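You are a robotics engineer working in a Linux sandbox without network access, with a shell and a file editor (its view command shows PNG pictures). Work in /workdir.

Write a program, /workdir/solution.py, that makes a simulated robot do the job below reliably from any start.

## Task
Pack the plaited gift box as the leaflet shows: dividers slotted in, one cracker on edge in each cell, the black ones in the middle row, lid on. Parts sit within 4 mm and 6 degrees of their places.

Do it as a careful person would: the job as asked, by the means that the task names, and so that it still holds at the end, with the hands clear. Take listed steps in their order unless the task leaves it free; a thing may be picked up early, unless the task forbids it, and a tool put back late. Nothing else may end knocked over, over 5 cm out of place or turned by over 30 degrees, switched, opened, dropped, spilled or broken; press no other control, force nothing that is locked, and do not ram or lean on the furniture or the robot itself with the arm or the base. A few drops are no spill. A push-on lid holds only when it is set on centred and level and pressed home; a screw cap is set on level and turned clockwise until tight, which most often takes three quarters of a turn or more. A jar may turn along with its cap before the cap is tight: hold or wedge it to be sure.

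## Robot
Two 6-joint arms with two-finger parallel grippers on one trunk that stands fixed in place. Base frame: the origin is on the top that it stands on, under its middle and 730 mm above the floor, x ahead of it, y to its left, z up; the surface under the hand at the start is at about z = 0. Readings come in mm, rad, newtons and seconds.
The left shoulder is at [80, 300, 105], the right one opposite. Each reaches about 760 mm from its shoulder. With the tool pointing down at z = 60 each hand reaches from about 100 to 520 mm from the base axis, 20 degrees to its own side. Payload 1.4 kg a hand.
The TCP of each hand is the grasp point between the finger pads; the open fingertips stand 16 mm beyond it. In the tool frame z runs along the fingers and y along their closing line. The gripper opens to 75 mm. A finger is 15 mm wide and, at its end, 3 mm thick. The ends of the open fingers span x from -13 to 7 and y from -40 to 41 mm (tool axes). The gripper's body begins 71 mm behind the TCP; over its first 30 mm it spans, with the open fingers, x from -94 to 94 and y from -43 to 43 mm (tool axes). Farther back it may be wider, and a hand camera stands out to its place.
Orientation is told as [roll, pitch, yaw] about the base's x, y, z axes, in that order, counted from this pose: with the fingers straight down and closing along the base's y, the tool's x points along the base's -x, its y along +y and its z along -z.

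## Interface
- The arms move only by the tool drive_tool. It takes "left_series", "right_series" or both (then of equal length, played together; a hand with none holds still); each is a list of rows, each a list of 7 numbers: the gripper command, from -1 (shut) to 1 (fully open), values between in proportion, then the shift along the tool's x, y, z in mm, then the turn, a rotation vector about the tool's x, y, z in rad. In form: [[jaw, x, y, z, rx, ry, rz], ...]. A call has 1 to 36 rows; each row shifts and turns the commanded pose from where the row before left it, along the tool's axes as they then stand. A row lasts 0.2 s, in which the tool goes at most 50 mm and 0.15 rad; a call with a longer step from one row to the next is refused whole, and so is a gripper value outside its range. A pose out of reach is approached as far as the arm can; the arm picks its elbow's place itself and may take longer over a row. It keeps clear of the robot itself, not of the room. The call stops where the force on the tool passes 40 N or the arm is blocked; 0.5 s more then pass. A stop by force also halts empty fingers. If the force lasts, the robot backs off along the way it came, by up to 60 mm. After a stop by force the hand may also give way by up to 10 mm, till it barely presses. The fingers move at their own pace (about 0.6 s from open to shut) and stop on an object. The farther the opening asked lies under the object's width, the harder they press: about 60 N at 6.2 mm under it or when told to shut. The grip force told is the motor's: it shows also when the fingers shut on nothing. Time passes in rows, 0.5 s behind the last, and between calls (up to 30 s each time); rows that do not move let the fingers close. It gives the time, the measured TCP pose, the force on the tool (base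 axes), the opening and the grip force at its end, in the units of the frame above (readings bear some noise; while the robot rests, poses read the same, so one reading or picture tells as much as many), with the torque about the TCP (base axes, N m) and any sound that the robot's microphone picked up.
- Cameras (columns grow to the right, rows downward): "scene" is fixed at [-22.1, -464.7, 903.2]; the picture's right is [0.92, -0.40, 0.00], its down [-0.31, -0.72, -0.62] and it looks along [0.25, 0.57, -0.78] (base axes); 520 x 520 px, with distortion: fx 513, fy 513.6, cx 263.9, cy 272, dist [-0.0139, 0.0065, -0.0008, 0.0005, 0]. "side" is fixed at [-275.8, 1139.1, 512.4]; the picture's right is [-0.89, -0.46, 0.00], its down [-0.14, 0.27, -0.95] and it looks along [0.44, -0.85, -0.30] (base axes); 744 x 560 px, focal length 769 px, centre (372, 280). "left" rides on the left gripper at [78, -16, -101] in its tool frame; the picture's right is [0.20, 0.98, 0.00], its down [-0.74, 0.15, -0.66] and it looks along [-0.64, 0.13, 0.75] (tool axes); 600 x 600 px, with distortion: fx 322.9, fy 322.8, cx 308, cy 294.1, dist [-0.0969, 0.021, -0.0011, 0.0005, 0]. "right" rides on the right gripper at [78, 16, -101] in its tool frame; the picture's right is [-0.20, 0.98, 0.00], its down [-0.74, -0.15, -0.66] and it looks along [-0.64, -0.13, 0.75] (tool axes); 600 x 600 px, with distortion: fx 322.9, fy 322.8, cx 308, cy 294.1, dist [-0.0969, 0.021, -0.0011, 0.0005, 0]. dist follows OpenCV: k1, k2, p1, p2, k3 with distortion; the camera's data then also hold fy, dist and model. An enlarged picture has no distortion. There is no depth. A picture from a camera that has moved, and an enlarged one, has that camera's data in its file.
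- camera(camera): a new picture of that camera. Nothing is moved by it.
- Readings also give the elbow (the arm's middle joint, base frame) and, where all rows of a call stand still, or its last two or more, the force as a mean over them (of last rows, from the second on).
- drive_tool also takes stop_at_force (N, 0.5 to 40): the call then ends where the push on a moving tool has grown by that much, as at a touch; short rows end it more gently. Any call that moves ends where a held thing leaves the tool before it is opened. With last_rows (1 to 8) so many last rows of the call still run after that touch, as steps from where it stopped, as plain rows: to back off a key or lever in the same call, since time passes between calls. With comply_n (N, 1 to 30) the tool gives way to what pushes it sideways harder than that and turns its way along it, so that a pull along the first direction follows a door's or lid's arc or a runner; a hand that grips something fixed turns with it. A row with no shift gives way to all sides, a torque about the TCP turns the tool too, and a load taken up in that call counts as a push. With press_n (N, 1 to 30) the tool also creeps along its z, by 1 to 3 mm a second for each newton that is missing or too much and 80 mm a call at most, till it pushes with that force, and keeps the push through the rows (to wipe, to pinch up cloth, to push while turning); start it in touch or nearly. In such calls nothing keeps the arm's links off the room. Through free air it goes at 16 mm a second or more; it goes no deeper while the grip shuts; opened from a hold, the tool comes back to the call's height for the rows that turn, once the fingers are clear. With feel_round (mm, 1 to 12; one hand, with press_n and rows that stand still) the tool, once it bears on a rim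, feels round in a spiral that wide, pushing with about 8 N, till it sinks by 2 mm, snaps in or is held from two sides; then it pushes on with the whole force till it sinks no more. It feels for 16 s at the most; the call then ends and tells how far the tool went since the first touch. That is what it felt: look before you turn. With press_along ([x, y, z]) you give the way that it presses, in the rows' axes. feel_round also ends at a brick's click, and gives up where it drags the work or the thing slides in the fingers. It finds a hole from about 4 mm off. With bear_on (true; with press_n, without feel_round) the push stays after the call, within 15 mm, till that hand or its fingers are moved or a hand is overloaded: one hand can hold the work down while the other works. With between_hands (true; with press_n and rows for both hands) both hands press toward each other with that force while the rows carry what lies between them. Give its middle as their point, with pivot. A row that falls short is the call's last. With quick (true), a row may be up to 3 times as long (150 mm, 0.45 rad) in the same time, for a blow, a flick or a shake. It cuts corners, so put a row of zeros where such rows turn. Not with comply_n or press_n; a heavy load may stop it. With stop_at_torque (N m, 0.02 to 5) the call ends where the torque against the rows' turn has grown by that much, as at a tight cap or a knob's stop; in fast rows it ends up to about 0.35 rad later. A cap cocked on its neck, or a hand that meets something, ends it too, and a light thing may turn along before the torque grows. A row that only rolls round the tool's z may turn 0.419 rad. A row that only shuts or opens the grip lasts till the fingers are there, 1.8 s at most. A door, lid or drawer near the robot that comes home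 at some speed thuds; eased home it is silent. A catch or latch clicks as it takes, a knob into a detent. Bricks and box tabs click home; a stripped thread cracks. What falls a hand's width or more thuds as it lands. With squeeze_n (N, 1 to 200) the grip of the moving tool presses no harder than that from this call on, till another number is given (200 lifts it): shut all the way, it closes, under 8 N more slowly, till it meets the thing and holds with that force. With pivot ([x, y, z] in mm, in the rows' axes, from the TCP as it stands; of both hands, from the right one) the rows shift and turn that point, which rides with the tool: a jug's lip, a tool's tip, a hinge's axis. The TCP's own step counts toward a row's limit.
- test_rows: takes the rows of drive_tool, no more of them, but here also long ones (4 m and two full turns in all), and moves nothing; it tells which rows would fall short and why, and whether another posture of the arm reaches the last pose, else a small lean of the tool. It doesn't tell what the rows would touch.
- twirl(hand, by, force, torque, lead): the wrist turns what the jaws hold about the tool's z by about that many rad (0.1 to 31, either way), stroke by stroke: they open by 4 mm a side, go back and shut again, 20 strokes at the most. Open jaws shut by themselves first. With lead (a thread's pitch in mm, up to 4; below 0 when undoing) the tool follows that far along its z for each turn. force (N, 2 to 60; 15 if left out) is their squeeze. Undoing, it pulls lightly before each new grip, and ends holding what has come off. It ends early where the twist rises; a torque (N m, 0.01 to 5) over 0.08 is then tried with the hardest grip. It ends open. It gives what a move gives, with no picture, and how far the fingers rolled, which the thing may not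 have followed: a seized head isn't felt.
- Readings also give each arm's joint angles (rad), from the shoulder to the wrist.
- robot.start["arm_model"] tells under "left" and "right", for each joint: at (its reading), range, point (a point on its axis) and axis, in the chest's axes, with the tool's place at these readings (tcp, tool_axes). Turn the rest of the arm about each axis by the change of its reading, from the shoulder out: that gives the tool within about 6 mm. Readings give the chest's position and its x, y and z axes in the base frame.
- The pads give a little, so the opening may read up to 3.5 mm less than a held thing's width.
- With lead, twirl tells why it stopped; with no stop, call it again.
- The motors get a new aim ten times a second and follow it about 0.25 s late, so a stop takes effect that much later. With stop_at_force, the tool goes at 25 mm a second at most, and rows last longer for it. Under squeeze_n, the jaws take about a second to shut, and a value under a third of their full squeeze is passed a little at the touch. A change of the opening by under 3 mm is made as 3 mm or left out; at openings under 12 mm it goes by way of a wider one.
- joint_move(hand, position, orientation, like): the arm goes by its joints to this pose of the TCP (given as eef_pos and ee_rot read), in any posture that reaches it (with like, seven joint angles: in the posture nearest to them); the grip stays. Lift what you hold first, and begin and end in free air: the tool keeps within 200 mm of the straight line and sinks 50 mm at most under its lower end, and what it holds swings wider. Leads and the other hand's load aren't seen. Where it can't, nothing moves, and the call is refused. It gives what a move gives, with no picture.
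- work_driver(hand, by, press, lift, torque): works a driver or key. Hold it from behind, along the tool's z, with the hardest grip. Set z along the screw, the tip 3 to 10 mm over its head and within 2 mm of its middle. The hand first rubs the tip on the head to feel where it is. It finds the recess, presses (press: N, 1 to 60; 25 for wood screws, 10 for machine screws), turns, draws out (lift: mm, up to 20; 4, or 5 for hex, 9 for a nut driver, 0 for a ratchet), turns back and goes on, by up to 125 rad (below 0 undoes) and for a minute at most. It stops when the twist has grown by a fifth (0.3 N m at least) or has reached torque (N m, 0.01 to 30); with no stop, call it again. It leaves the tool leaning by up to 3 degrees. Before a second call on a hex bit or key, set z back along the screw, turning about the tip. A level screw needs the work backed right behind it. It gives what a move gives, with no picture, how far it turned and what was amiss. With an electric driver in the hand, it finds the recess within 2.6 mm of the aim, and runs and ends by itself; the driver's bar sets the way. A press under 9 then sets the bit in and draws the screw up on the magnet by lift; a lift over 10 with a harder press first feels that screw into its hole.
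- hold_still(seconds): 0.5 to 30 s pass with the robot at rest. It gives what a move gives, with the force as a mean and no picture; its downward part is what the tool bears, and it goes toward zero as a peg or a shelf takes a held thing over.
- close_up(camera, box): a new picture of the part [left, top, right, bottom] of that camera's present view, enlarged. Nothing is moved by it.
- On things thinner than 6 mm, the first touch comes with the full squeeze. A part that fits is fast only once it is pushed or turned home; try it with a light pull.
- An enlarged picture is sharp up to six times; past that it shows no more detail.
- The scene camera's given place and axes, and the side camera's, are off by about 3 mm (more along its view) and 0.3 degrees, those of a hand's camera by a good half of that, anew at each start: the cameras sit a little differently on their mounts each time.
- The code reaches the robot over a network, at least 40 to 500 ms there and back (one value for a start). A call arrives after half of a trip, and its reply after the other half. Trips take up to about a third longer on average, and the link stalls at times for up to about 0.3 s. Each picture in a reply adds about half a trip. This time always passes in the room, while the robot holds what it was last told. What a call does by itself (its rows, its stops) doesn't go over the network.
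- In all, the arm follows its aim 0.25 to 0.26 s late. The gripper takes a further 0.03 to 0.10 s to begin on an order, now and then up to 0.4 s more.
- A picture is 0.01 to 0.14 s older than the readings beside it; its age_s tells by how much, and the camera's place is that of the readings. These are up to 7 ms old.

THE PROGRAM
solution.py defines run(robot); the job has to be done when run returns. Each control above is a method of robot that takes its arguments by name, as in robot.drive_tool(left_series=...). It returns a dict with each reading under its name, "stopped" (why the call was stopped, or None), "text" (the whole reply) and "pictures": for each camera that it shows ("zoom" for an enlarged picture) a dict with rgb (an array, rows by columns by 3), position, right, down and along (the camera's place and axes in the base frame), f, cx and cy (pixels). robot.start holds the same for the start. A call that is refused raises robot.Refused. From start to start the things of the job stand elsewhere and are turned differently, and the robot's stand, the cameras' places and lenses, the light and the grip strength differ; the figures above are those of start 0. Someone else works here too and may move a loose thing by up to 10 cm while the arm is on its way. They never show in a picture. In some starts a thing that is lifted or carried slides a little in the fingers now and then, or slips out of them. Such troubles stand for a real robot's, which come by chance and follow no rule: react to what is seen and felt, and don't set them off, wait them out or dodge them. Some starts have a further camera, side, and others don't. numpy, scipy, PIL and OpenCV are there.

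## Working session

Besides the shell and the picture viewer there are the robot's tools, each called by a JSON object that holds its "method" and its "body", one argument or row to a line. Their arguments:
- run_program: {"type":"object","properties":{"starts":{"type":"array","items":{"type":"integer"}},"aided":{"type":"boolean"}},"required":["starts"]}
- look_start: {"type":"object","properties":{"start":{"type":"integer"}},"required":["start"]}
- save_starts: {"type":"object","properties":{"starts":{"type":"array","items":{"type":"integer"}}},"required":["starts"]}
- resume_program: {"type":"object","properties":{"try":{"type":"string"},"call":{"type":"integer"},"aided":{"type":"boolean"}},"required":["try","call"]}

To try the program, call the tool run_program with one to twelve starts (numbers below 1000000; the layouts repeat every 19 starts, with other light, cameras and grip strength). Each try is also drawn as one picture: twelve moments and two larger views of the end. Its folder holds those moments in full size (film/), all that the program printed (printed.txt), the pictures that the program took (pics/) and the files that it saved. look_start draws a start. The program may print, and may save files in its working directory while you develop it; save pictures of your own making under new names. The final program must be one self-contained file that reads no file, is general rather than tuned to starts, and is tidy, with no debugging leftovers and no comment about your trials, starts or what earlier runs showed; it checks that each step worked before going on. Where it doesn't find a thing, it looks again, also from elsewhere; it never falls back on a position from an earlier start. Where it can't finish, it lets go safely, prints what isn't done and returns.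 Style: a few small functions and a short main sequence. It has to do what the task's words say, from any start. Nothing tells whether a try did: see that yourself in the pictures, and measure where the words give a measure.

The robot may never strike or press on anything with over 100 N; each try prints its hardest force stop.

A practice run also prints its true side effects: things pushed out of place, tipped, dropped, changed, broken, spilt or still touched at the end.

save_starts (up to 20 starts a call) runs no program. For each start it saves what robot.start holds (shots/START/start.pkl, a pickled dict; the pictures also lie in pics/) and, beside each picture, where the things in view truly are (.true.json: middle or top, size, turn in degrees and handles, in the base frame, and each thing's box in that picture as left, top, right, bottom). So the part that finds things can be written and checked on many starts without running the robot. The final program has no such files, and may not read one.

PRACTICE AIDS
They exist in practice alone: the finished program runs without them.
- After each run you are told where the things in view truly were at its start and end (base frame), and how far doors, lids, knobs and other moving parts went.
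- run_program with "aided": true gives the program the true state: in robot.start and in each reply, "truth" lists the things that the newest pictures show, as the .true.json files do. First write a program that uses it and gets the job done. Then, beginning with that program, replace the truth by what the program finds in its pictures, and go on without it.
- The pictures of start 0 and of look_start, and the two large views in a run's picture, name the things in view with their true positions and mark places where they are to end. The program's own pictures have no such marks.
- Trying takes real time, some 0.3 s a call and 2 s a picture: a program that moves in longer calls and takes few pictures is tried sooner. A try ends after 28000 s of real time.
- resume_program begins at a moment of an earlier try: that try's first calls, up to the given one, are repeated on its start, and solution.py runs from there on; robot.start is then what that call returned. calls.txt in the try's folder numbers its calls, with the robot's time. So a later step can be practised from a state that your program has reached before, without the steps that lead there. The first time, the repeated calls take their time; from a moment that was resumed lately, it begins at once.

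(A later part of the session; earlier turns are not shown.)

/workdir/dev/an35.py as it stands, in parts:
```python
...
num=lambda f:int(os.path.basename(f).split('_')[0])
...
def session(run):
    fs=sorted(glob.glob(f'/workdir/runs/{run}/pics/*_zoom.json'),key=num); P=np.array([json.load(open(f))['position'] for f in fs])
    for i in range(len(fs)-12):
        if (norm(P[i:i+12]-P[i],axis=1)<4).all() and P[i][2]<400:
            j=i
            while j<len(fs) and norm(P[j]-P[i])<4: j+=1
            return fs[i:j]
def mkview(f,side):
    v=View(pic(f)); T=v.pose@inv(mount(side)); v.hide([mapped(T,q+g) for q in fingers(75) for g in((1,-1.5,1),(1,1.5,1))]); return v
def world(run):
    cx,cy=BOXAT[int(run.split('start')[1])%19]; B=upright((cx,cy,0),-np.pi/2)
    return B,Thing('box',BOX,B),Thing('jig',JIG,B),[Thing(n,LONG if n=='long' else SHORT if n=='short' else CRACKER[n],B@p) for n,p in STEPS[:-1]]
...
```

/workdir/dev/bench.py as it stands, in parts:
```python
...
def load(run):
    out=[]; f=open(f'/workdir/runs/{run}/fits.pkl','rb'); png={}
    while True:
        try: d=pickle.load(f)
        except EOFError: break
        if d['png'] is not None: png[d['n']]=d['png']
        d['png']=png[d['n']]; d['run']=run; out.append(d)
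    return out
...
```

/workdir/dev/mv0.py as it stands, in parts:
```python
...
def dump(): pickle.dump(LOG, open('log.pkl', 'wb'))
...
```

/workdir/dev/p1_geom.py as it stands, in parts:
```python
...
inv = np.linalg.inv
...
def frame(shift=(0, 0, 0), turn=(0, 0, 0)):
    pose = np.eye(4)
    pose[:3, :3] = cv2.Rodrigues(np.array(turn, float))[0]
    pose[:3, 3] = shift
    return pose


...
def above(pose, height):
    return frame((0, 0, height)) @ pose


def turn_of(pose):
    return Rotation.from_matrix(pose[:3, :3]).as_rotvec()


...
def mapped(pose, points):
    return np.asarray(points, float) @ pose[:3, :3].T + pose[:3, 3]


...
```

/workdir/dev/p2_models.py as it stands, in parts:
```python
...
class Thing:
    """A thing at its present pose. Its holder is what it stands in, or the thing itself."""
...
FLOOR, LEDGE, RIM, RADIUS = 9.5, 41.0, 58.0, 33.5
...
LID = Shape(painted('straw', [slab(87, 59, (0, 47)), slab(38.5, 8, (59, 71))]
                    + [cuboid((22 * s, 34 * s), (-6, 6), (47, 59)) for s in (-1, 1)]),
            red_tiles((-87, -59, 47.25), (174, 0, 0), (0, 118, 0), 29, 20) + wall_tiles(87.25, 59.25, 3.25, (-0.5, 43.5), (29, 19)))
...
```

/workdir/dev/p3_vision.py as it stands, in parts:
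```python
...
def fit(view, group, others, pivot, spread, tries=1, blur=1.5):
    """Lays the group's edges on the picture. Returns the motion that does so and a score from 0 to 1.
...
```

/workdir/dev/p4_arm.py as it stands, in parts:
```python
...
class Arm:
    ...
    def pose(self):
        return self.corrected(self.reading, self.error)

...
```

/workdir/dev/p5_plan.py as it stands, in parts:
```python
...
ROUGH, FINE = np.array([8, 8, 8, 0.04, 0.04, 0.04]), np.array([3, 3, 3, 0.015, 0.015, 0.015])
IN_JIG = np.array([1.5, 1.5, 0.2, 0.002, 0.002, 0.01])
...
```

```bash
cd /workdir; cat > dev/an36.py <<'E'
import sys; sys.path.insert(0,'/workdir/dev')
from an35 import *
run=sys.argv[1]; fs=session(run); B,box,jig,parts=world(run); goal=B@frame((0,0,LEDGE)); side='left'; corr=np.eye(4)
for f in fs[:2]:
    v=mkview(f,side); v.pose=corr@v.pose
    m,sc=fit(v,[box,jig,*parts],[],frame(v.pose[:3,3]),ROUGH,5); corr=inv(m)@corr; print('reg',sc,mapped(inv(B),(inv(m)@v.pose)[:3,3]))
lid=Thing('lid',LID,above(goal,52))
for n,f in enumerate(fs[1:int(sys.argv[2])]):
    v=mkview(f,side); v.pose=corr@v.pose; out=''
    if n:
        t=Thing('lid',LID,above(lid.pose,-3*(n>1))); m2,sl=fit(v,[t],[box,jig,*parts],t.pose@frame((0,0,70)),ROUGH if n<3 else FINE*1.5,5); lid.pose=m2@t.pose
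        D=inv(goal)@lid.pose; out='lid %.2f %s %s'%(sl,D[:3,3],np.degrees(turn_of(D)))
    o=[lid] if n else []
    res=[]
    for g,rest,spread in(([box],[jig,*parts,*o],IN_JIG),([box],[jig,*parts,*o],np.array([4,4,3,.02,.02,.02])),([jig],[box,*parts,*o],np.array([4,4,3,.02,.02,.02]))):
        m,sb=fit(v,g,rest,B,spread,4); D=inv(B)@m@B; res.append('%.2f %s %s'%(sb,D[:3,3],np.degrees(turn_of(D))))
    print(num(f),' | '.join(res),out,flush=True)
E
(timeout 300 python3 dev/an36.py 077_start480 14 > /tmp/a1.txt 2>&1 & timeout 300 python3 dev/an36.py 075_start442 16 > /tmp/a2.txt 2>&1; wait); cat /tmp/a1.txt /tmp/a2.txt
```

```text
reg 0.41191698165391 [-282.9 -202.1  156.6]
reg 0.3958373816175538 [-278.5 -204.4  156.2]
861 0.55 [-0.  -0.4  0.1] [-0.  -0.  -0.2] | 0.54 [-0.4 -1.4  0.6] [-0.3 -0.2 -0.5] | 0.45 [-1.8  0.4  0.3] [-0.5 -0.5 -0.6] 
863 0.56 [ 0.1 -0.3  0.1] [-0.1 -0.  -0.2] | 0.54 [-0.4 -1.3  0.7] [-0.3 -0.2 -0.5] | 0.44 [-1.5  0.5  0.3] [-0.5 -0.5 -0.6] lid 0.39 [ 8.7 15.3 50.8] [ 2.8 -2.5 -0.7]
865 0.53 [-0.1 -0.5  0.1] [-0.1 -0.  -0.3] | 0.52 [-0.4 -1.3  0.6] [-0.3 -0.2 -0.5] | 0.44 [-1.5  0.6  0.1] [-0.5 -0.5 -0.6] lid 0.36 [-0.9 -1.9 50.1] [ 3.9 -2.   0.9]
867 0.53 [ 0.  -0.5  0.1] [-0.1 -0.  -0.3] | 0.52 [-0.4 -1.3  0.7] [-0.3 -0.2 -0.5] | 0.44 [-1.6  0.4  0.3] [-0.5 -0.5 -0.6] lid 0.37 [ 1.4  0.8 43.6] [ 4.5 -2.8  0.6]
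869 0.52 [ 0.  -0.5  0.1] [-0.1 -0.  -0.3] | 0.52 [-0.4 -1.3  0.6] [-0.3 -0.2 -0.5] | 0.44 [-1.5  0.6  0.2] [-0.5 -0.5 -0.6] lid 0.37 [ 0.7  1.2 38.9] [ 4.8 -2.5  0.3]
871 0.52 [ 0.1 -0.3  0.1] [-0.1 -0.  -0.2] | 0.52 [-0.3 -1.3  0.6] [-0.3 -0.2 -0.5] | 0.44 [-1.5  0.5  0.3] [-0.5 -0.5 -0.6] lid 0.37 [-0.1  1.6 35.2] [ 4.8 -2.5  0.2]
873 0.49 [-0.1 -0.5  0.2] [-0.1 -0.  -0.3] | 0.49 [-0.5 -1.3  0.8] [-0.3 -0.3 -0.5] | 0.45 [-1.6  0.6  0.2] [-0.5 -0.5 -0.6] lid 0.37 [-0.6 -0.1 27.7] [ 4.4 -2.5  0.3]
875 0.50 [-0.1 -0.4  0.2] [-0.1 -0.  -0.3] | 0.51 [-0.6 -1.3  0.8] [-0.3 -0.3 -0.4] | 0.44 [-1.5  0.7  0.1] [-0.5 -0.5 -0.6] lid 0.37 [-0.8 -0.  26.5] [ 4.4 -2.3  0.3]
877 0.53 [-0.1 -0.4  0.2] [-0.1 -0.  -0.3] | 0.53 [-0.7 -1.4  0.9] [-0.3 -0.3 -0.5] | 0.44 [-1.5  0.6  0.2] [-0.5 -0.5 -0.6] lid 0.38 [-1.8 -0.3 23.9] [ 4.3 -1.2  0.6]
879 0.53 [-0.1 -0.5  0.2] [-0.1 -0.  -0.3] | 0.53 [-0.6 -1.3  0.9] [-0.3 -0.3 -0.5] | 0.44 [-1.6  0.5  0.3] [-0.5 -0.5 -0.6] lid 0.39 [-1.9 -0.3 23.7] [ 4.2 -1.2  0.6]
882 0.52 [-0.  -0.1  0.2] [-0.1  0.  -0.2] | 0.53 [-0.7 -1.4  1.1] [-0.3 -0.3 -0.5] | 0.44 [-1.6  0.5  0.4] [-0.5 -0.5 -0.6] lid 0.39 [-1.7 -0.3 22.9] [ 3.4 -0.7  0.5]
884 0.53 [-0.1 -0.4  0.2] [-0.1 -0.  -0.3] | 0.53 [-0.6 -1.4  1. ] [-0.2 -0.3 -0.5] | 0.43 [-1.5  0.6  0.3] [-0.5 -0.5 -0.6] lid 0.39 [-1.7 -0.3 21.9] [ 2.8 -0.3  0.5]
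886 0.55 [0.2 0.3 0.2] [-0.1  0.  -0.1] | 0.56 [-0.4 -0.9  1.1] [-0.3 -0.3 -0.3] | 0.44 [-1.6  0.6  0.4] [-0.5 -0.5 -0.6] lid 0.39 [-1.5 -0.4 20.5] [ 1.8 -2.5  0.7]
reg 0.4299149654409364 [-279.4 -210.2  158.1]
reg 0.3934045880145093 [-276.8 -210.5  161.2]
823 0.52 [-0.3 -0.9  0.2] [-0.1  0.  -0.3] | 0.53 [-1.2 -2.   0.8] [-0.3 -0.1 -0.4] | 0.50 [ 0.4  0.6 -1.2] [-0.7 -0.5 -0.6] 
825 0.54 [-0.5 -1.   0.2] [-0.1  0.  -0.3] | 0.54 [-1.3 -2.1  0.7] [-0.4 -0.  -0.4] | 0.47 [ 0.3  0.6 -1.3] [-0.7 -0.5 -0.6] lid 0.35 [ 5.2  9.9 56.1] [ 1.8 -2.4 -0.4]
827 0.52 [-0.5 -0.9  0.2] [-0.1  0.  -0.3] | 0.52 [-1.3 -2.   0.7] [-0.3 -0.  -0.4] | 0.46 [-0.1  0.4 -1. ] [-0.7 -0.4 -0.6] lid 0.36 [-3.7 -3.1 52.4] [ 3.6 -2.7 -0.2]
829 0.52 [-0.6 -1.   0.2] [-0.1  0.  -0.3] | 0.52 [-1.4 -2.   0.6] [-0.3 -0.  -0.4] | 0.46 [-0.1  0.4 -1. ] [-0.7 -0.4 -0.6] lid 0.35 [-2.5 -3.7 47.5] [ 4.  -3.2 -0.4]
831 0.51 [-0.6 -1.   0.2] [-0.1  0.  -0.3] | 0.51 [-1.2 -1.9  0.6] [-0.3 -0.  -0.4] | 0.46 [-0.1  0.4 -1. ] [-0.7 -0.4 -0.6] lid 0.34 [-3.  -3.7 39.7] [ 4.  -3.3 -0.4]
833 0.50 [-0.5 -0.9  0.2] [-0.1  0.  -0.3] | 0.50 [-1.2 -1.9  0.7] [-0.3 -0.1 -0.4] | 0.46 [ 0.3  0.7 -1.3] [-0.7 -0.5 -0.6] lid 0.35 [-3.  -3.4 34.3] [ 4.2 -3.3 -0.7]
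835 0.47 [-0.5 -1.   0.2] [-0.1  0.  -0.3] | 0.48 [-1.3 -2.1  0.8] [-0.3 -0.  -0.4] | 0.46 [ 0.2  0.5 -1.2] [-0.7 -0.5 -0.6] lid 0.36 [-3.1 -3.3 31.6] [ 4.2 -3.3 -0.7]
838 0.50 [-0.5 -1.1  0.2] [-0.1  0.  -0.4] | 0.51 [-1.3 -2.   0.8] [-0.3 -0.  -0.4] | 0.46 [-0.6  1.  -1.2] [-0.3 -0.  -0.2] lid 0.38 [-3.5 -3.1 25.8] [ 4.2 -3.1 -0.1]
840 0.52 [-0.6 -1.1  0.2] [-0.1  0.  -0.3] | 0.52 [-1.2 -2.   0.7] [-0.4 -0.  -0.4] | 0.46 [-0.4  0.3 -0.8] [-0.6 -0.4 -0.6] lid 0.38 [-3.5 -3.1 22.7] [ 4.2 -3.1 -0.1]
842 0.52 [-0.6 -1.   0.2] [-0.1  0.  -0.4] | 0.52 [-1.4 -2.   0.8] [-0.3 -0.1 -0.4] | 0.45 [-0.2  0.4 -0.9] [-0.7 -0.4 -0.6] lid 0.37 [-1.5 -2.1 20.9] [ 4.  -3.2 -0.6]
844 0.52 [-0.6 -1.   0.2] [-0.1  0.  -0.4] | 0.53 [-1.3 -2.   0.8] [-0.3 -0.1 -0.4] | 0.45 [-0.3  0.3 -0.9] [-0.7 -0.4 -0.5] lid 0.36 [-1.4 -1.8 19.5] [ 4.  -3.  -0.5]
846 0.52 [-0.5 -0.9  0.2] [-0.1  0.  -0.4] | 0.52 [-1.2 -1.9  0.8] [-0.3 -0.1 -0.5] | 0.45 [-0.4  0.5 -1. ] [-0.6 -0.4 -0.5] lid 0.37 [-1.3 -1.6 16.4] [ 3.8 -2.8 -0.5]
848 0.53 [-0.8 -1.2  0.2] [-0.1 -0.  -0.4] | 0.53 [-1.3 -1.8  0.6] [-0.2 -0.1 -0.5] | 0.46 [-0.7  0.1 -0.8] [-0.6 -0.4 -0.5] lid 0.37 [-1.2 -1.3 12.9] [ 2.6 -1.6 -0.5]
850 0.53 [-1.  -1.2  0.1] [-0.1 -0.  -0.4] | 0.54 [-1.3 -1.7  0.6] [-0.1 -0.1 -0.5] | 0.46 [-0.1  0.5 -1.4] [-0.7 -0.5 -0.6] lid 0.37 [-1.2 -1.1  9.5] [ 0.9 -0.6 -0.5]
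852 0.48 [-0.7 -1.1  0.1] [-0.   0.  -0.5] | 0.47 [-1.3 -1.7  0.7] [-0.  -0.1 -0.5] | 0.47 [ 0.3  0.6 -1.7] [-0.7 -0.5 -0.6] lid 0.36 [-1.2 -1.4  5.2] [-0.4 -0.3 -0.5]
```

```bash
cd /workdir; cat > dev/an37.py <<'E'
import sys; sys.path.insert(0,'/workdir/dev')
from an35 import *
import pickle
SP=[IN_JIG,np.array([2,2,1.5,.008,.008,.01]),np.array([3,3,3,.015,.015,.015])]
out={}
for run in sys.argv[2:]:
    fs=session(run)[:19]; B,box,jig,parts=world(run); goal=B@frame((0,0,LEDGE)); eye=np.array(json.load(open(fs[0]))['position']); side='left' if eye[1]>B[1,3] else 'right'
    V={k:mkview(fs[k],side) for k in(0,1,7,14)}; P={k:V[k].pose for k in V}; res=np.zeros((2,2,3,7)); sg=np.sign(mapped(inv(B),eye)[:2])
    for r,d in enumerate(((0,0,0),(0.5,-1,0))):
        jig.pose=frame(d)@B; corr=np.eye(4)
        for k in(0,1):
            v=V[k]; v.pose=corr@P[k]
            m,sc=fit(v,[box,jig,*parts],[],frame(v.pose[:3,3]),ROUGH,5); corr=inv(m)@corr
        for j,(k,h,sl) in enumerate(((7,29,1),(14,7,0.1))):
            v=V[k]; v.pose=corr@P[k]
            lid=Thing('lid',LID,goal@frame((*(1.5*sl*sg),h),(-.075*sg[1]*sl,.05*sg[0]*sl,0)))
            m2,s2=fit(v,[lid],[box,jig,*parts],lid.pose@frame((0,0,70)),FINE,4); lid.pose=m2@lid.pose
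            for i,sp in enumerate(SP):
                m,sb=fit(v,[box],[jig,*parts,lid],B,sp); D=inv(m@goal)@lid.pose
                res[r,j,i]=[*(D[:3,3]*(*sg,1)),*np.degrees(turn_of(D)),sb]
    out[run]=res; print(run,'z',round(eye[2]),*[f'{res[0,0,i,:2]}{res[1,0,i,:2]}' for i in range(3)],'|',*[res[0,1,i,:2] for i in range(3)],flush=True)
    pickle.dump(out,open(sys.argv[1],'wb'))
E
R=$(ls runs | grep '^07[567]_'); (timeout 420 python3 dev/an37.py /tmp/r1.pkl $(echo $R | tr ' ' '\n' | awk 'NR%2') > /tmp/a1.txt 2>&1 & timeout 420 python3 dev/an37.py /tmp/r2.pkl $(echo $R | tr ' ' '\n' | awk 'NR%2==0') > /tmp/a2.txt 2>&1; wait); sort /tmp/a1.txt /tmp/a2.txt; python3 - <<'E'
import pickle,numpy as np
np.set_printoptions(precision=2,suppress=True,linewidth=200)
d={**pickle.load(open('/tmp/r1.pkl','rb')),**pickle.load(open('/tmp/r2.pkl','rb'))}
A=np.array([v for k,v in d.items() if k[-3:] not in('480','484')])
for i in range(3):
    print(i,'reg sensitivity rms',np.sqrt(((A[:,0,:,i]-A[:,1,:,i])**2).mean((0,1)))[:6],'\n  engaged mean',A[:,:,1,i].mean((0,1)),'sd',A[:,:,1,i].std((0,1)),'max',abs(A[:,:,1,i,:2]).max((0,1)))
E
```

```text
075_start440 z 189 [1.7 1.9][1.5 1.7] [1.5 1.8][1.5 1.8] [1.5 1.8][1.5 1.8] | [ 0.1 -0.4] [-0.2 -0.6] [-0.2 -0.7]
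075_start441 z 199 [2.2 2.1][3.2 2.4] [2.1 2.2][2.3 2.2] [2.1 2.2][2.1 2.1] | [-0.4 -0.9] [-0.5 -1. ] [-0.6 -1.1]
075_start442 z 161 [2.5 2.2][1.9 1.6] [1.8 1.5][1.7 1.5] [1.7 1.5][1.7 1.5] | [ 0.1 -0.1] [-0.2 -0.4] [-0.3 -0.5]
075_start443 z 163 [1.  1.1][0.6 0.8] [0.6 0.8][0.6 0.8] [0.6 0.8][0.6 0.8] | [-0.6 -0.7] [-0.7 -0.8] [-0.7 -0.9]
075_start444 z 164 [1.  0.9][1.1 1. ] [1.1 1.1][1.2 1.1] [1.2 1.1][1.2 1.1] | [ 1.1 -0.6] [ 1.  -0.7] [ 1.  -0.7]
075_start445 z 225 [1.2 2. ][1.2 2.1] [1.2 2.1][1.2 2.1] [1.3 2.1][1.3 2.1] | [-1.2 -1.2] [-1.1 -1.1] [-1.1 -1.1]
075_start446 z 159 [2.7 2.5][2.8 2.6] [2.5 2.4][2.5 2.4] [2.4 2.4][2.4 2.4] | [-0.4 -0.1] [-0.9 -0.5] [-1.  -0.5]
075_start447 z 188 [1.7 2.8][1.7 2.8] [1.5 2.8][1.5 2.8] [1.4 2.8][1.5 2.8] | [-0.1 -0.6] [-0.4 -0.7] [-0.5 -0.7]
075_start448 z 193 [3.  0.3][ 2.5 -0.1] [3.4 0.7][3.3 0.6] [3.6 0.8][3.5 0.8] | [ 0.8 -1. ] [ 0.8 -1. ] [ 0.8 -1. ]
075_start449 z 188 [1.6 1.3][1.4 1.2] [1.6 1.4][1.6 1.4] [1.6 1.4][1.6 1.4] | [-0.6  0.4] [-0.7  0.3] [-0.8  0.2]
075_start450 z 161 [0.9 1.7][1.1 1.7] [1.2 1.9][1.2 1.9] [1.2 1.9][1.2 1.9] | [-0.8 -0.6] [-0.7 -0.6] [-0.7 -0.5]
075_start451 z 187 [1.7 0.1][1.5 0.1] [1.6 0.3][1.6 0.3] [1.6 0.3][1.7 0.3] | [ 0.2 -0.4] [-0.1 -0.5] [-0.1 -0.5]
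076_start452 z 164 [2.1 1.8][1.5 1.3] [1.6 1.4][1.4 1.2] [1.5 1.3][1.5 1.3] | [-0.1 -0.4] [-0.4 -0.7] [-0.8 -1.2]
076_start453 z 194 [1.2 1.1][0.8 1. ] [0.7 1. ][0.5 0.9] [0.5 0.9][0.4 0.9] | [-0.  -0.6] [-0.4 -0.9] [-0.4 -0.8]
076_start454 z 191 [1.6 1.8][1.7 1.9] [0.6 1.4][0.6 1.4] [0.7 1.5][0.6 1.4] | [ 0.2 -0.4] [-0.5 -0.7] [-0.7 -0.8]
076_start455 z 228 [1.  1.7][0.5 1.4] [0.8 1.6][0.5 1.4] [0.6 1.5][0.6 1.5] | [0.3 0. ] [0.6 0.2] [0.6 0.2]
076_start456 z 158 [2.1 1.1][1.9 1.1] [1.7 0.9][1.6 0.9] [1.4 0.7][1.4 0.7] | [0.4 0.3] [-0.1 -0.2] [-0.3 -0.4]
076_start457 z 188 [1.9 1.3][1.5 1.2] [2.4 1.5][2.3 1.5] [2.5 1.6][2.4 1.6] | [-0.5 -0.2] [-0.5 -0.2] [-0.5 -0.2]
076_start458 z 187 [1.7 1. ][1.1 0.6] [2.  1.2][1.9 1.2] [2.1 1.3][2.  1.3] | [-0.7 -0.9] [-0.6 -0.8] [-0.6 -0.8]
076_start471 z 164 [-1.3  0.1][-1.3  0.1] [-1.5  0.1][-1.5  0.2] [-1.6  0.2][-1.5  0.2] | [ 0.1 -0.5] [-0.5 -0.7] [-0.5 -0.8]
076_start472 z 191 [1.4 1.4][1.  1.3] [1.3 1.4][1.2 1.4] [1.4 1.4][1.3 1.4] | [-0.1 -0.8] [-0.4 -1. ] [-0.5 -1. ]
076_start473 z 189 [1.2 0.7][1.  0.5] [0.6 0.5][0.5 0.4] [0.5 0.4][0.5 0.4] | [ 0.5 -0.5] [-0.  -0.8] [-0.1 -0.9]
076_start474 z 224 [1.4 1.8][1.1 1.6] [1.3 1.8][1.2 1.7] [1.3 1.8][1.2 1.8] | [0.5 0.5] [0.3 0.5] [0.2 0.4]
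076_start475 z 160 [1.1 0.9][1.  0.9] [1.  0.9][1.  0.9] [1.1 0.9][1.1 0.9] | [-0.3 -0.8] [-0.3 -0.8] [-0.3 -0.8]
077_start476 z 188 [0.9 0.9][0.8 1. ] [1.2 1.1][1.2 1.1] [1.2 1.1][1.2 1.2] | [-0.8 -0.7] [-0.5 -0.6] [-0.5 -0.6]
077_start477 z 191 [1.4 3. ][1.2 2.9] [1.2 2.9][1.2 2.9] [1.2 2.9][1.2 2.9] | [-0.  -0.2] [-0.2 -0.3] [-0.3 -0.3]
077_start478 z 196 [0.7 2.2][0.8 2.3] [-0.1  1.7][0.1 1.9] [-0.2  1.7][0.  1.8] | [ 0.1 -0.1] [-0.8 -0.7] [-1.  -0.8]
077_start479 z 192 [0.9 1. ][0.6 0.8] [0.9 1. ][0.8 0.9] [0.9 1. ][0.9 1. ] | [ 0.1 -0.2] [ 0.1 -0.2] [ 0.1 -0.2]
077_start480 z 160 [ 0.5 -0.2][1.1 0.9] [-0.2 -0.7][-0.1 -0.7] [-0.2 -0.7][-0.2 -0.7] | [-3.2  4.3] [-4.3  2.9] [-4.4  2.9]
077_start481 z 162 [1.6 0.5][1.2 0.1] [1.5 0.4][1.5 0.4] [1.5 0.4][1.5 0.4] | [-0.9 -0.9] [-0.7 -0.7] [-0.8 -0.7]
077_start482 z 164 [2.1 1.7][2.  1.8] [2.1 1.8][2.1 1.8] [2.1 1.8][2.1 1.9] | [ 0.7 -0.3] [ 0.8 -0.2] [ 0.8 -0.2]
077_start483 z 192 [2.3 2.3][2.4 2.4] [2.  2.2][2.1 2.3] [2.1 2.3][2.1 2.3] | [-0.2 -0.4] [-0.4 -0.6] [-0.5 -0.6]
077_start484 z 188 [1.1 1. ][1.2 1. ] [1.1 1. ][1.1 1. ] [1.1 1. ][1.1 1. ] | [-0.6  0.9] [-0.7  0.9] [-0.8  0.7]
077_start485 z 193 [-0.1  0.6][-0.4  0.3] [-0.2  0.5][-0.1  0.5] [0.1 0.6][0.1 0.6] | [0.  0.3] [-0.2  0.2] [-0.3  0.1]
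077_start486 z 195 [1.  1.5][0.4 1.1] [0.9 1.5][0.8 1.5] [1.1 1.6][1.  1.6] | [-0.4 -0.7] [-0.5 -0.7] [-0.6 -0.7]
077_start487 z 188 [2.3 0.6][2.  0.5] [2.2 0.7][2.2 0.7] [2.3 0.7][2.3 0.7] | [0.2 0.1] [0.1 0.1] [0.1 0.2]
0 reg sensitivity rms [0.34 0.23 0.26 0.12 0.1  0.05] 
  engaged mean [-0.16 -0.46  8.03  0.97 -0.42 -0.01  0.49] sd [0.53 0.43 1.16 0.2  0.38 0.12 0.03] max [1.29 1.21]
1 reg sensitivity rms [0.11 0.08 0.13 0.06 0.08 0.03] 
  engaged mean [-0.3  -0.54  7.91  1.02 -0.4  -0.01  0.49] sd [0.49 0.41 1.22 0.23 0.37 0.14 0.03] max [1.14 1.26]
2 reg sensitivity rms [0.07 0.06 0.09 0.05 0.04 0.02] 
  engaged mean [-0.34 -0.56  7.8   1.01 -0.35 -0.01  0.49] sd [0.51 0.42 1.31 0.27 0.39 0.15 0.03] max [1.14 1.29]
```

```bash
cd /workdir; ls dev | head -100; wc -l solution.py; grep -n "IN_JIG\|FINE\|LID_WAY\|ROUGH" dev/p*.py
```

```text
an1.py
an10.py
an11.py
an12.py
an13.py
an14.py
an15.py
an16.py
an17.py
an18.py
an2.py
an20.py
an21.py
an22.py
an23.py
an24.py
an25.py
an26.py
an27.py
an28.py
an29.py
an3.py
an30.py
an31.py
an32.py
an33.py
an34.py
an35.py
an36.py
an37.py
an4.py
an5.py
an6.py
an7.py
an8.py
an9.py
b1.py
b2.py
b3.py
b4.py
bench.py
brief.sh
build.sh
c4.pkl
c5.pkl
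clean_066.py
clean_072.py
clean_075.py
clean_077.py
dbg.py
drops.py
ex1.py
ex2.py
ex3.py
ex4.py
ex5.py
ex6.py
exp1.py
f1.py
f2.py
f3.py
f4.py
f5.py
f6.py
f7.py
feas.py
final_err.py
fing.pkl
fit0.py
fit1.py
gt.pkl
kin.py
layouts.py
mk_put.py
models0.py
mont.py
mv0.py
names.py
o0
o1
old1
old2
old3
old4
old5
old6
old7
old8
old9
p1_geom.py
p2_models.py
p3_vision.py
p4_arm.py
p5_plan.py
p6_job.py
patch1.py
ref006.pkl
rep.py
res.py
1462 solution.py
dev/p2_models.py:195:LID_WAY = [(height, 1.5, 1) for height in (52, 45, 39, 34, 29, 25, 22)] + [
dev/p5_plan.py:3:ROUGH, FINE = np.array([8, 8, 8, 0.04, 0.04, 0.04]), np.array([3, 3, 3, 0.015, 0.015, 0.015])
dev/p5_plan.py:4:IN_JIG = np.array([1.5, 1.5, 0.2, 0.002, 0.002, 0.01])
dev/p5_plan.py:157:        return [goal @ frame((x * out, y * out, height), (-0.075 * y * slant, 0.05 * x * slant, 0)) for height, out, slant in LID_WAY]
dev/p6_job.py:30:                    self.register(arm, view, self.things, ROUGH, 0.22)
dev/p6_job.py:72:        motion, score = fit(view, group, others, eye, spread, tries=5 if spread is ROUGH else 2)
dev/p6_job.py:82:    def sight(self, arm, holder, spread=FINE):
dev/p6_job.py:88:        if spread is ROUGH:
dev/p6_job.py:107:    def home(self, arm, part, spread=FINE):
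dev/p6_job.py:132:            self.register(arm, views[-1], others, ROUGH)
dev/p6_job.py:135:                self.register(arm, views[-1], near, FINE)
dev/p6_job.py:247:            self.home(arm, part, ROUGH)
dev/p6_job.py:337:        self.sight(eye, self.box, ROUGH)
dev/p6_job.py:342:        view.pose = inv(fit(view, [self.box], self.rest([self.box]), self.box.pose, IN_JIG)[0]) @ view.pose
dev/p6_job.py:352:            self.watch(arm, arm, part, ROUGH)
dev/p6_job.py:362:    def watch(self, eye, arm, part, spread=FINE):
dev/p6_job.py:369:            arm.correct(fit(view, [part], self.rest([part]), arm.pose(), spread, tries=5 if spread is ROUGH else 2)[0])
dev/p6_job.py:411:        self.watch(eye, arm, part, ROUGH)
dev/p6_job.py:446:        self.register(arm, arm.look(), others, ROUGH)
```

```bash
cd /workdir; cat dev/p5*.py
```

```text
# ---------------------------------------------------------------- the job

ROUGH, FINE = np.array([8, 8, 8, 0.04, 0.04, 0.04]), np.array([3, 3, 3, 0.015, 0.015, 0.015])
IN_JIG = np.array([1.5, 1.5, 0.2, 0.002, 0.002, 0.01])
IN_HOLDER = np.array([2.5, 0.7, 0.2, 0.01, 0.002, 0.005])
IN_HAND = np.array([2, 0.8, 2, 0.002, 0.02, 0.002])
ASTRAY = np.array([8, 0.3, 6, 0, 0.08, 0])
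LENGTHWISE = np.array([15, 1, 2, 0.005, 0.02, 0.005])
IN_PLACE = np.array([2, 2, 2, 0.03, 0.01, 0.02])
ON_TABLE = np.array([5, 5, 0.3, 0.002, 0.002, 0.1])
ANYHOW = np.array([5, 5, 5, 0.1, 0.1, 0.1])
IN_SEAT = {'stand': (1.5, 0.6, 0.3, 0.03, 0, 0.02), 'box': (2.5, 1.5, 0.3, 0.001, 0, 0.02), 'block': (10, 0.4, 0.3, 0.03, 0, 0.005)}
AROUND = [frame((radius * np.cos(turn), radius * np.sin(turn), 0))
          for radius, count in ((32, 6), (58, 12), (88, 18)) for turn in np.arange(count) * 2 * np.pi / count]
LEAST_SCORE = {'box': 0.2, 'lid': 0.3, 'block': 0.24, 'stand': 0.2, 'fingers': 0.12}
# Stances of a watching hand: turns round the box, distances, and heights with tilts.
AT_CORNER = ((0.6, 0.45, -0.45, 0.3, -0.3), (220, 240, 260), ((150, 0.6), (160, 0.4), (130, 0.7)))
AT_END = ((0, 0.2, -0.2, 0.4), (200, 225, 250), ((215, 0.3), (195, 0.4), (170, 0.5)))
ARM_ERROR, BERTH, ATTEMPTS = 14, 15, 12


def corners(group):
    return np.vstack([thing.corners() for thing in group])


def sliding(pose, shift, turn):
    """The ways in which a thing at this pose can slide and turn on the table, as rows in its own axes."""
    return np.kron(np.eye(2), pose[:3, :3]) * np.c_[[shift, shift, 0, 0, 0, turn]]


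def cloud(things, spot, reach):
    points = np.vstack([mapped(thing.pose, thing.shape.cloud) for thing in things])
    return points[norm(points - spot, axis=1) < reach]


def clearance(shape, pose, points):
    """How far a shape at this pose stays from the points and from the table, which it may just touch."""
    local = np.float32(mapped(inv(pose), points).T)
    return min(mapped(pose, shape.corners)[:, 2].min() + 3,
               *((planes[:, :3] @ local + planes[:, 3:]).max(0).min(initial=99) for planes, _ in shape.parts))


def backed(grip, distance):
    return frame(grip.back * distance) @ grip.pose


def way_round(arm, part, goal, grasp):
    """The better of a part's two ways round in its place, with the hand at this pose on it, and the joints' room then."""
    heights = (0, HANDLING[part.name].entry + 20)
    return max(((goal @ way, min(arm.margin(above(goal @ way, height) @ grasp) for height in heights)) for way in BOTH_WAYS),
               key=lambda choice: choice[1])


# A way to take a part: its merit, the joints' room at the goal, the part's spin, the grip, and whether the part can be
# packed so or has to change hands first.
Option = collections.namedtuple('Option', 'merit room spin grip packs')


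def options(arm, part, goal, obstacles, berth):
    """The ways in which the arm may take a part, keeping its hand this berth from the obstacles if it can.

    A cracker that stands is best not spun, for it would roll in its cell.
    """
    handling, points = HANDLING[part.name], cloud(obstacles, part.middle(), 200)
    for grip in handling.grips:
        room = way_round(arm, part, goal, grip.pose)[1]
        packs = grip.packs and room > -0.1
        for spin in handling.spins:
            clear = np.inf
            for distance in (-3 if grip.packs else 5, 35):
                if clear > -6:
                    clear = min(clear, clearance(hand(grip.opening, grip.width), part.pose @ spin @ backed(grip, distance), points))
            if clear > -6:
                merit = grip.merit + 3 * packs + 1.5 * min(clear / berth, 1) + 0.7 * min(clear, 0) - (spin[2, 2] < 1) * part.pose[2, 2]
                yield Option(merit, room if packs else 1, spin, grip, packs)


def rate(arm, pose, option, distance):
    """An option's merit with the part at this pose: the more room for the joints and the steeper the way in, the better."""
    pose = pose @ option.spin
    room = min(option.room, *(arm.margin(pose @ backed(option.grip, back)) for back in (0, distance)))
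    return option.merit + 10 * min(room, 0.15) + room / 2 - 20 * (room < -0.1) + 3 * pose[2, :3] @ option.grip.back


def plan(arms, part, goal, obstacles, berth, attempt):
    """The best arm and option; with each further attempt more is left to chance."""
    random = np.random.default_rng(attempt)
    merit, arm, option = max(((rate(arm, part.pose, option, 33) - 0.1 * arm.parked + 0.06 * attempt * random.normal(), arm, option)
                              for arm in arms for option in options(arm, part, goal, obstacles, berth)),
                             key=lambda choice: choice[0], default=(-99, None, None))
    if merit < -8:
        raise Trouble('no hand can get at it')
    return arm, option


def meeting(giver, taker, part, goal):
    """A pose of the giver's hand in the air from which the other hand can take the part."""
    aloft = frame((0, 0, 500))
    ways = sorted(options(taker, Thing(part.name, part.shape, aloft @ giver.hold), goal,
                          [Thing('hand', hand(round(giver.opening)), aloft)], BERTH), key=lambda option: -option.merit)
    ways = [option for option in ways if option.merit > ways[0].merit - 0.6]
    random, choices = np.random.default_rng(0), []
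    for pose in scatter((310, 0, 230), (80, 110, 40), 12000):
        wrist = mapped(pose, TOOL_REACH)
        if ways and wrist[2] > 170 and (wrist - pose[:3, 3])[1] * np.sign(giver.base[1]) > 40 and (room := giver.margin(pose)) > 0.12:
            choices += [(rate(taker, pose @ giver.hold, ways[index], 90) + 3 * min(room, 0.3), pose)
                        for index in random.integers(len(ways), size=10)]
    if not choices:
        raise Trouble('it cannot change hands')
    return max(choices, key=lambda choice: choice[0])[1]


def vacancy(arm, part, box, things):
    """A pose of the hand at which its part rests on a free piece of the table."""
    taken = KDTree(cloud(things, box.middle(), 600)[:, :2])
    spot = max(cuboid(range(170, 451, 20), box.pose[1, 3] + np.arange(-240, 241, 20), [0]),
               key=lambda spot: taken.query(spot[:2])[0] - 2 * max(abs(norm(spot - arm.base) - 325), 125))

    def resting(yaw, tilt):
        pose = upright((0, 0, 0), yaw) @ frame(turn=(0, -tilt, 0)) @ DOWN
        pose = frame(spot - mapped(pose @ arm.hold, part.shape.middle)) @ pose
        return above(pose, -arm.lowest(pose))

    def merit(pose):
        surface = mapped(pose @ arm.hold, part.shape.cloud)
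        return 100 * min(arm.margin(pose), 0.1) + min(taken.query(surface[:, :2])[0].min(), 20) / 3 - surface[:, 2].mean() / 4

    return max((resting(yaw, tilt) for yaw in np.arange(12) * np.pi / 6 for tilt in np.arange(-0.3, 0.61, 0.1)), key=merit)


def lookout(arm, box, stances, busy):
    """A pose on the arm's own side of the box for watching it: at the first stance that is in reach and clear of the
    other arm at its busy poses."""
    others = np.vstack([arm.partner.skeleton(pose) for pose in busy])
    poses = [upright(box.pose[:3, 3], (turn - np.pi / 2) * np.sign(arm.base[1])) @ frame((-distance, 0, height), (0, -tilt, 0)) @ DOWN
             for turn, distance, (height, tilt) in itertools.product(*stances)]
    return max(poses, key=lambda pose: min(arm.margin(pose), 0.08, (norm(arm.skeleton(pose)[:, None] - others, axis=2).min() - 80) / 250))


def viewpoints(arm, spot, distance, limit):
    """Three poses short of this x from which the hand's camera sees a spot, from sides as unlike as the arm can reach."""
    poses = [upright(spot, yaw) @ frame(turn=(roll, pitch, 0)) @ DOWN @ frame((0, 0, -distance))
             for yaw in np.arange(12) * np.pi / 6 for roll in (-0.45, 0, 0.45) for pitch in (-0.6, -0.3, 0, 0.3)]
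    rooms = np.array([min(arm.margin(pose), 0.08, (limit - mapped(pose, HAND_POINTS)[:, 0].max()) / 150) for pose in poses])
    poses = [pose for pose, room in zip(poses, rooms) if room >= np.sort(rooms)[-6]]
    eyes = np.array([(pose @ arm.mount)[:3, 3] for pose in poses])
    chosen = [eyes[:, 2].argmax()]
    for _ in range(2):
        chosen.append(norm(eyes[:, None] - eyes[chosen], axis=2).min(1).argmax())
    return [poses[index] for index in chosen]


def descent(part, goal, eye):
    """The poses through which a part is steered down: till it has entered its place, a cracker to the floor."""
    if part.name == 'lid':
        x, y = np.sign(mapped(inv(goal), eye.pose()[:3, 3])[:2])
        return [goal @ frame((x * out, y * out, height), (-0.075 * y * slant, 0.05 * x * slant, 0)) for height, out, slant in LID_WAY]
    heights = HANDLING[part.name].entry + np.array([28, 21, 15, 10, 6, 2, -2, -6, -10])
    return [above(goal, height) for height in (*heights, *((27, 20, 14, 8, 3, -1) if part.name in CRACKER else ()))]


def whole_view(robot, arms, camera):
    """A fixed camera's view, put together from its four enlarged quarters."""
    rows, columns = (size // 2 for size in robot.start['pictures'][camera]['rgb'].shape[:2])
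    quarters = [[robot.close_up(camera=camera, box=[x, y, x + columns, y + rows])['pictures']['zoom']
                 for x in (0, columns)] for y in (0, rows)]
    view = View({**quarters[0][0], 'rgb': np.vstack([np.hstack([part['rgb'] for part in row]) for row in quarters])})
    view.hide([solid for arm in arms for solid in arm.arm_solids()])
    return view
```

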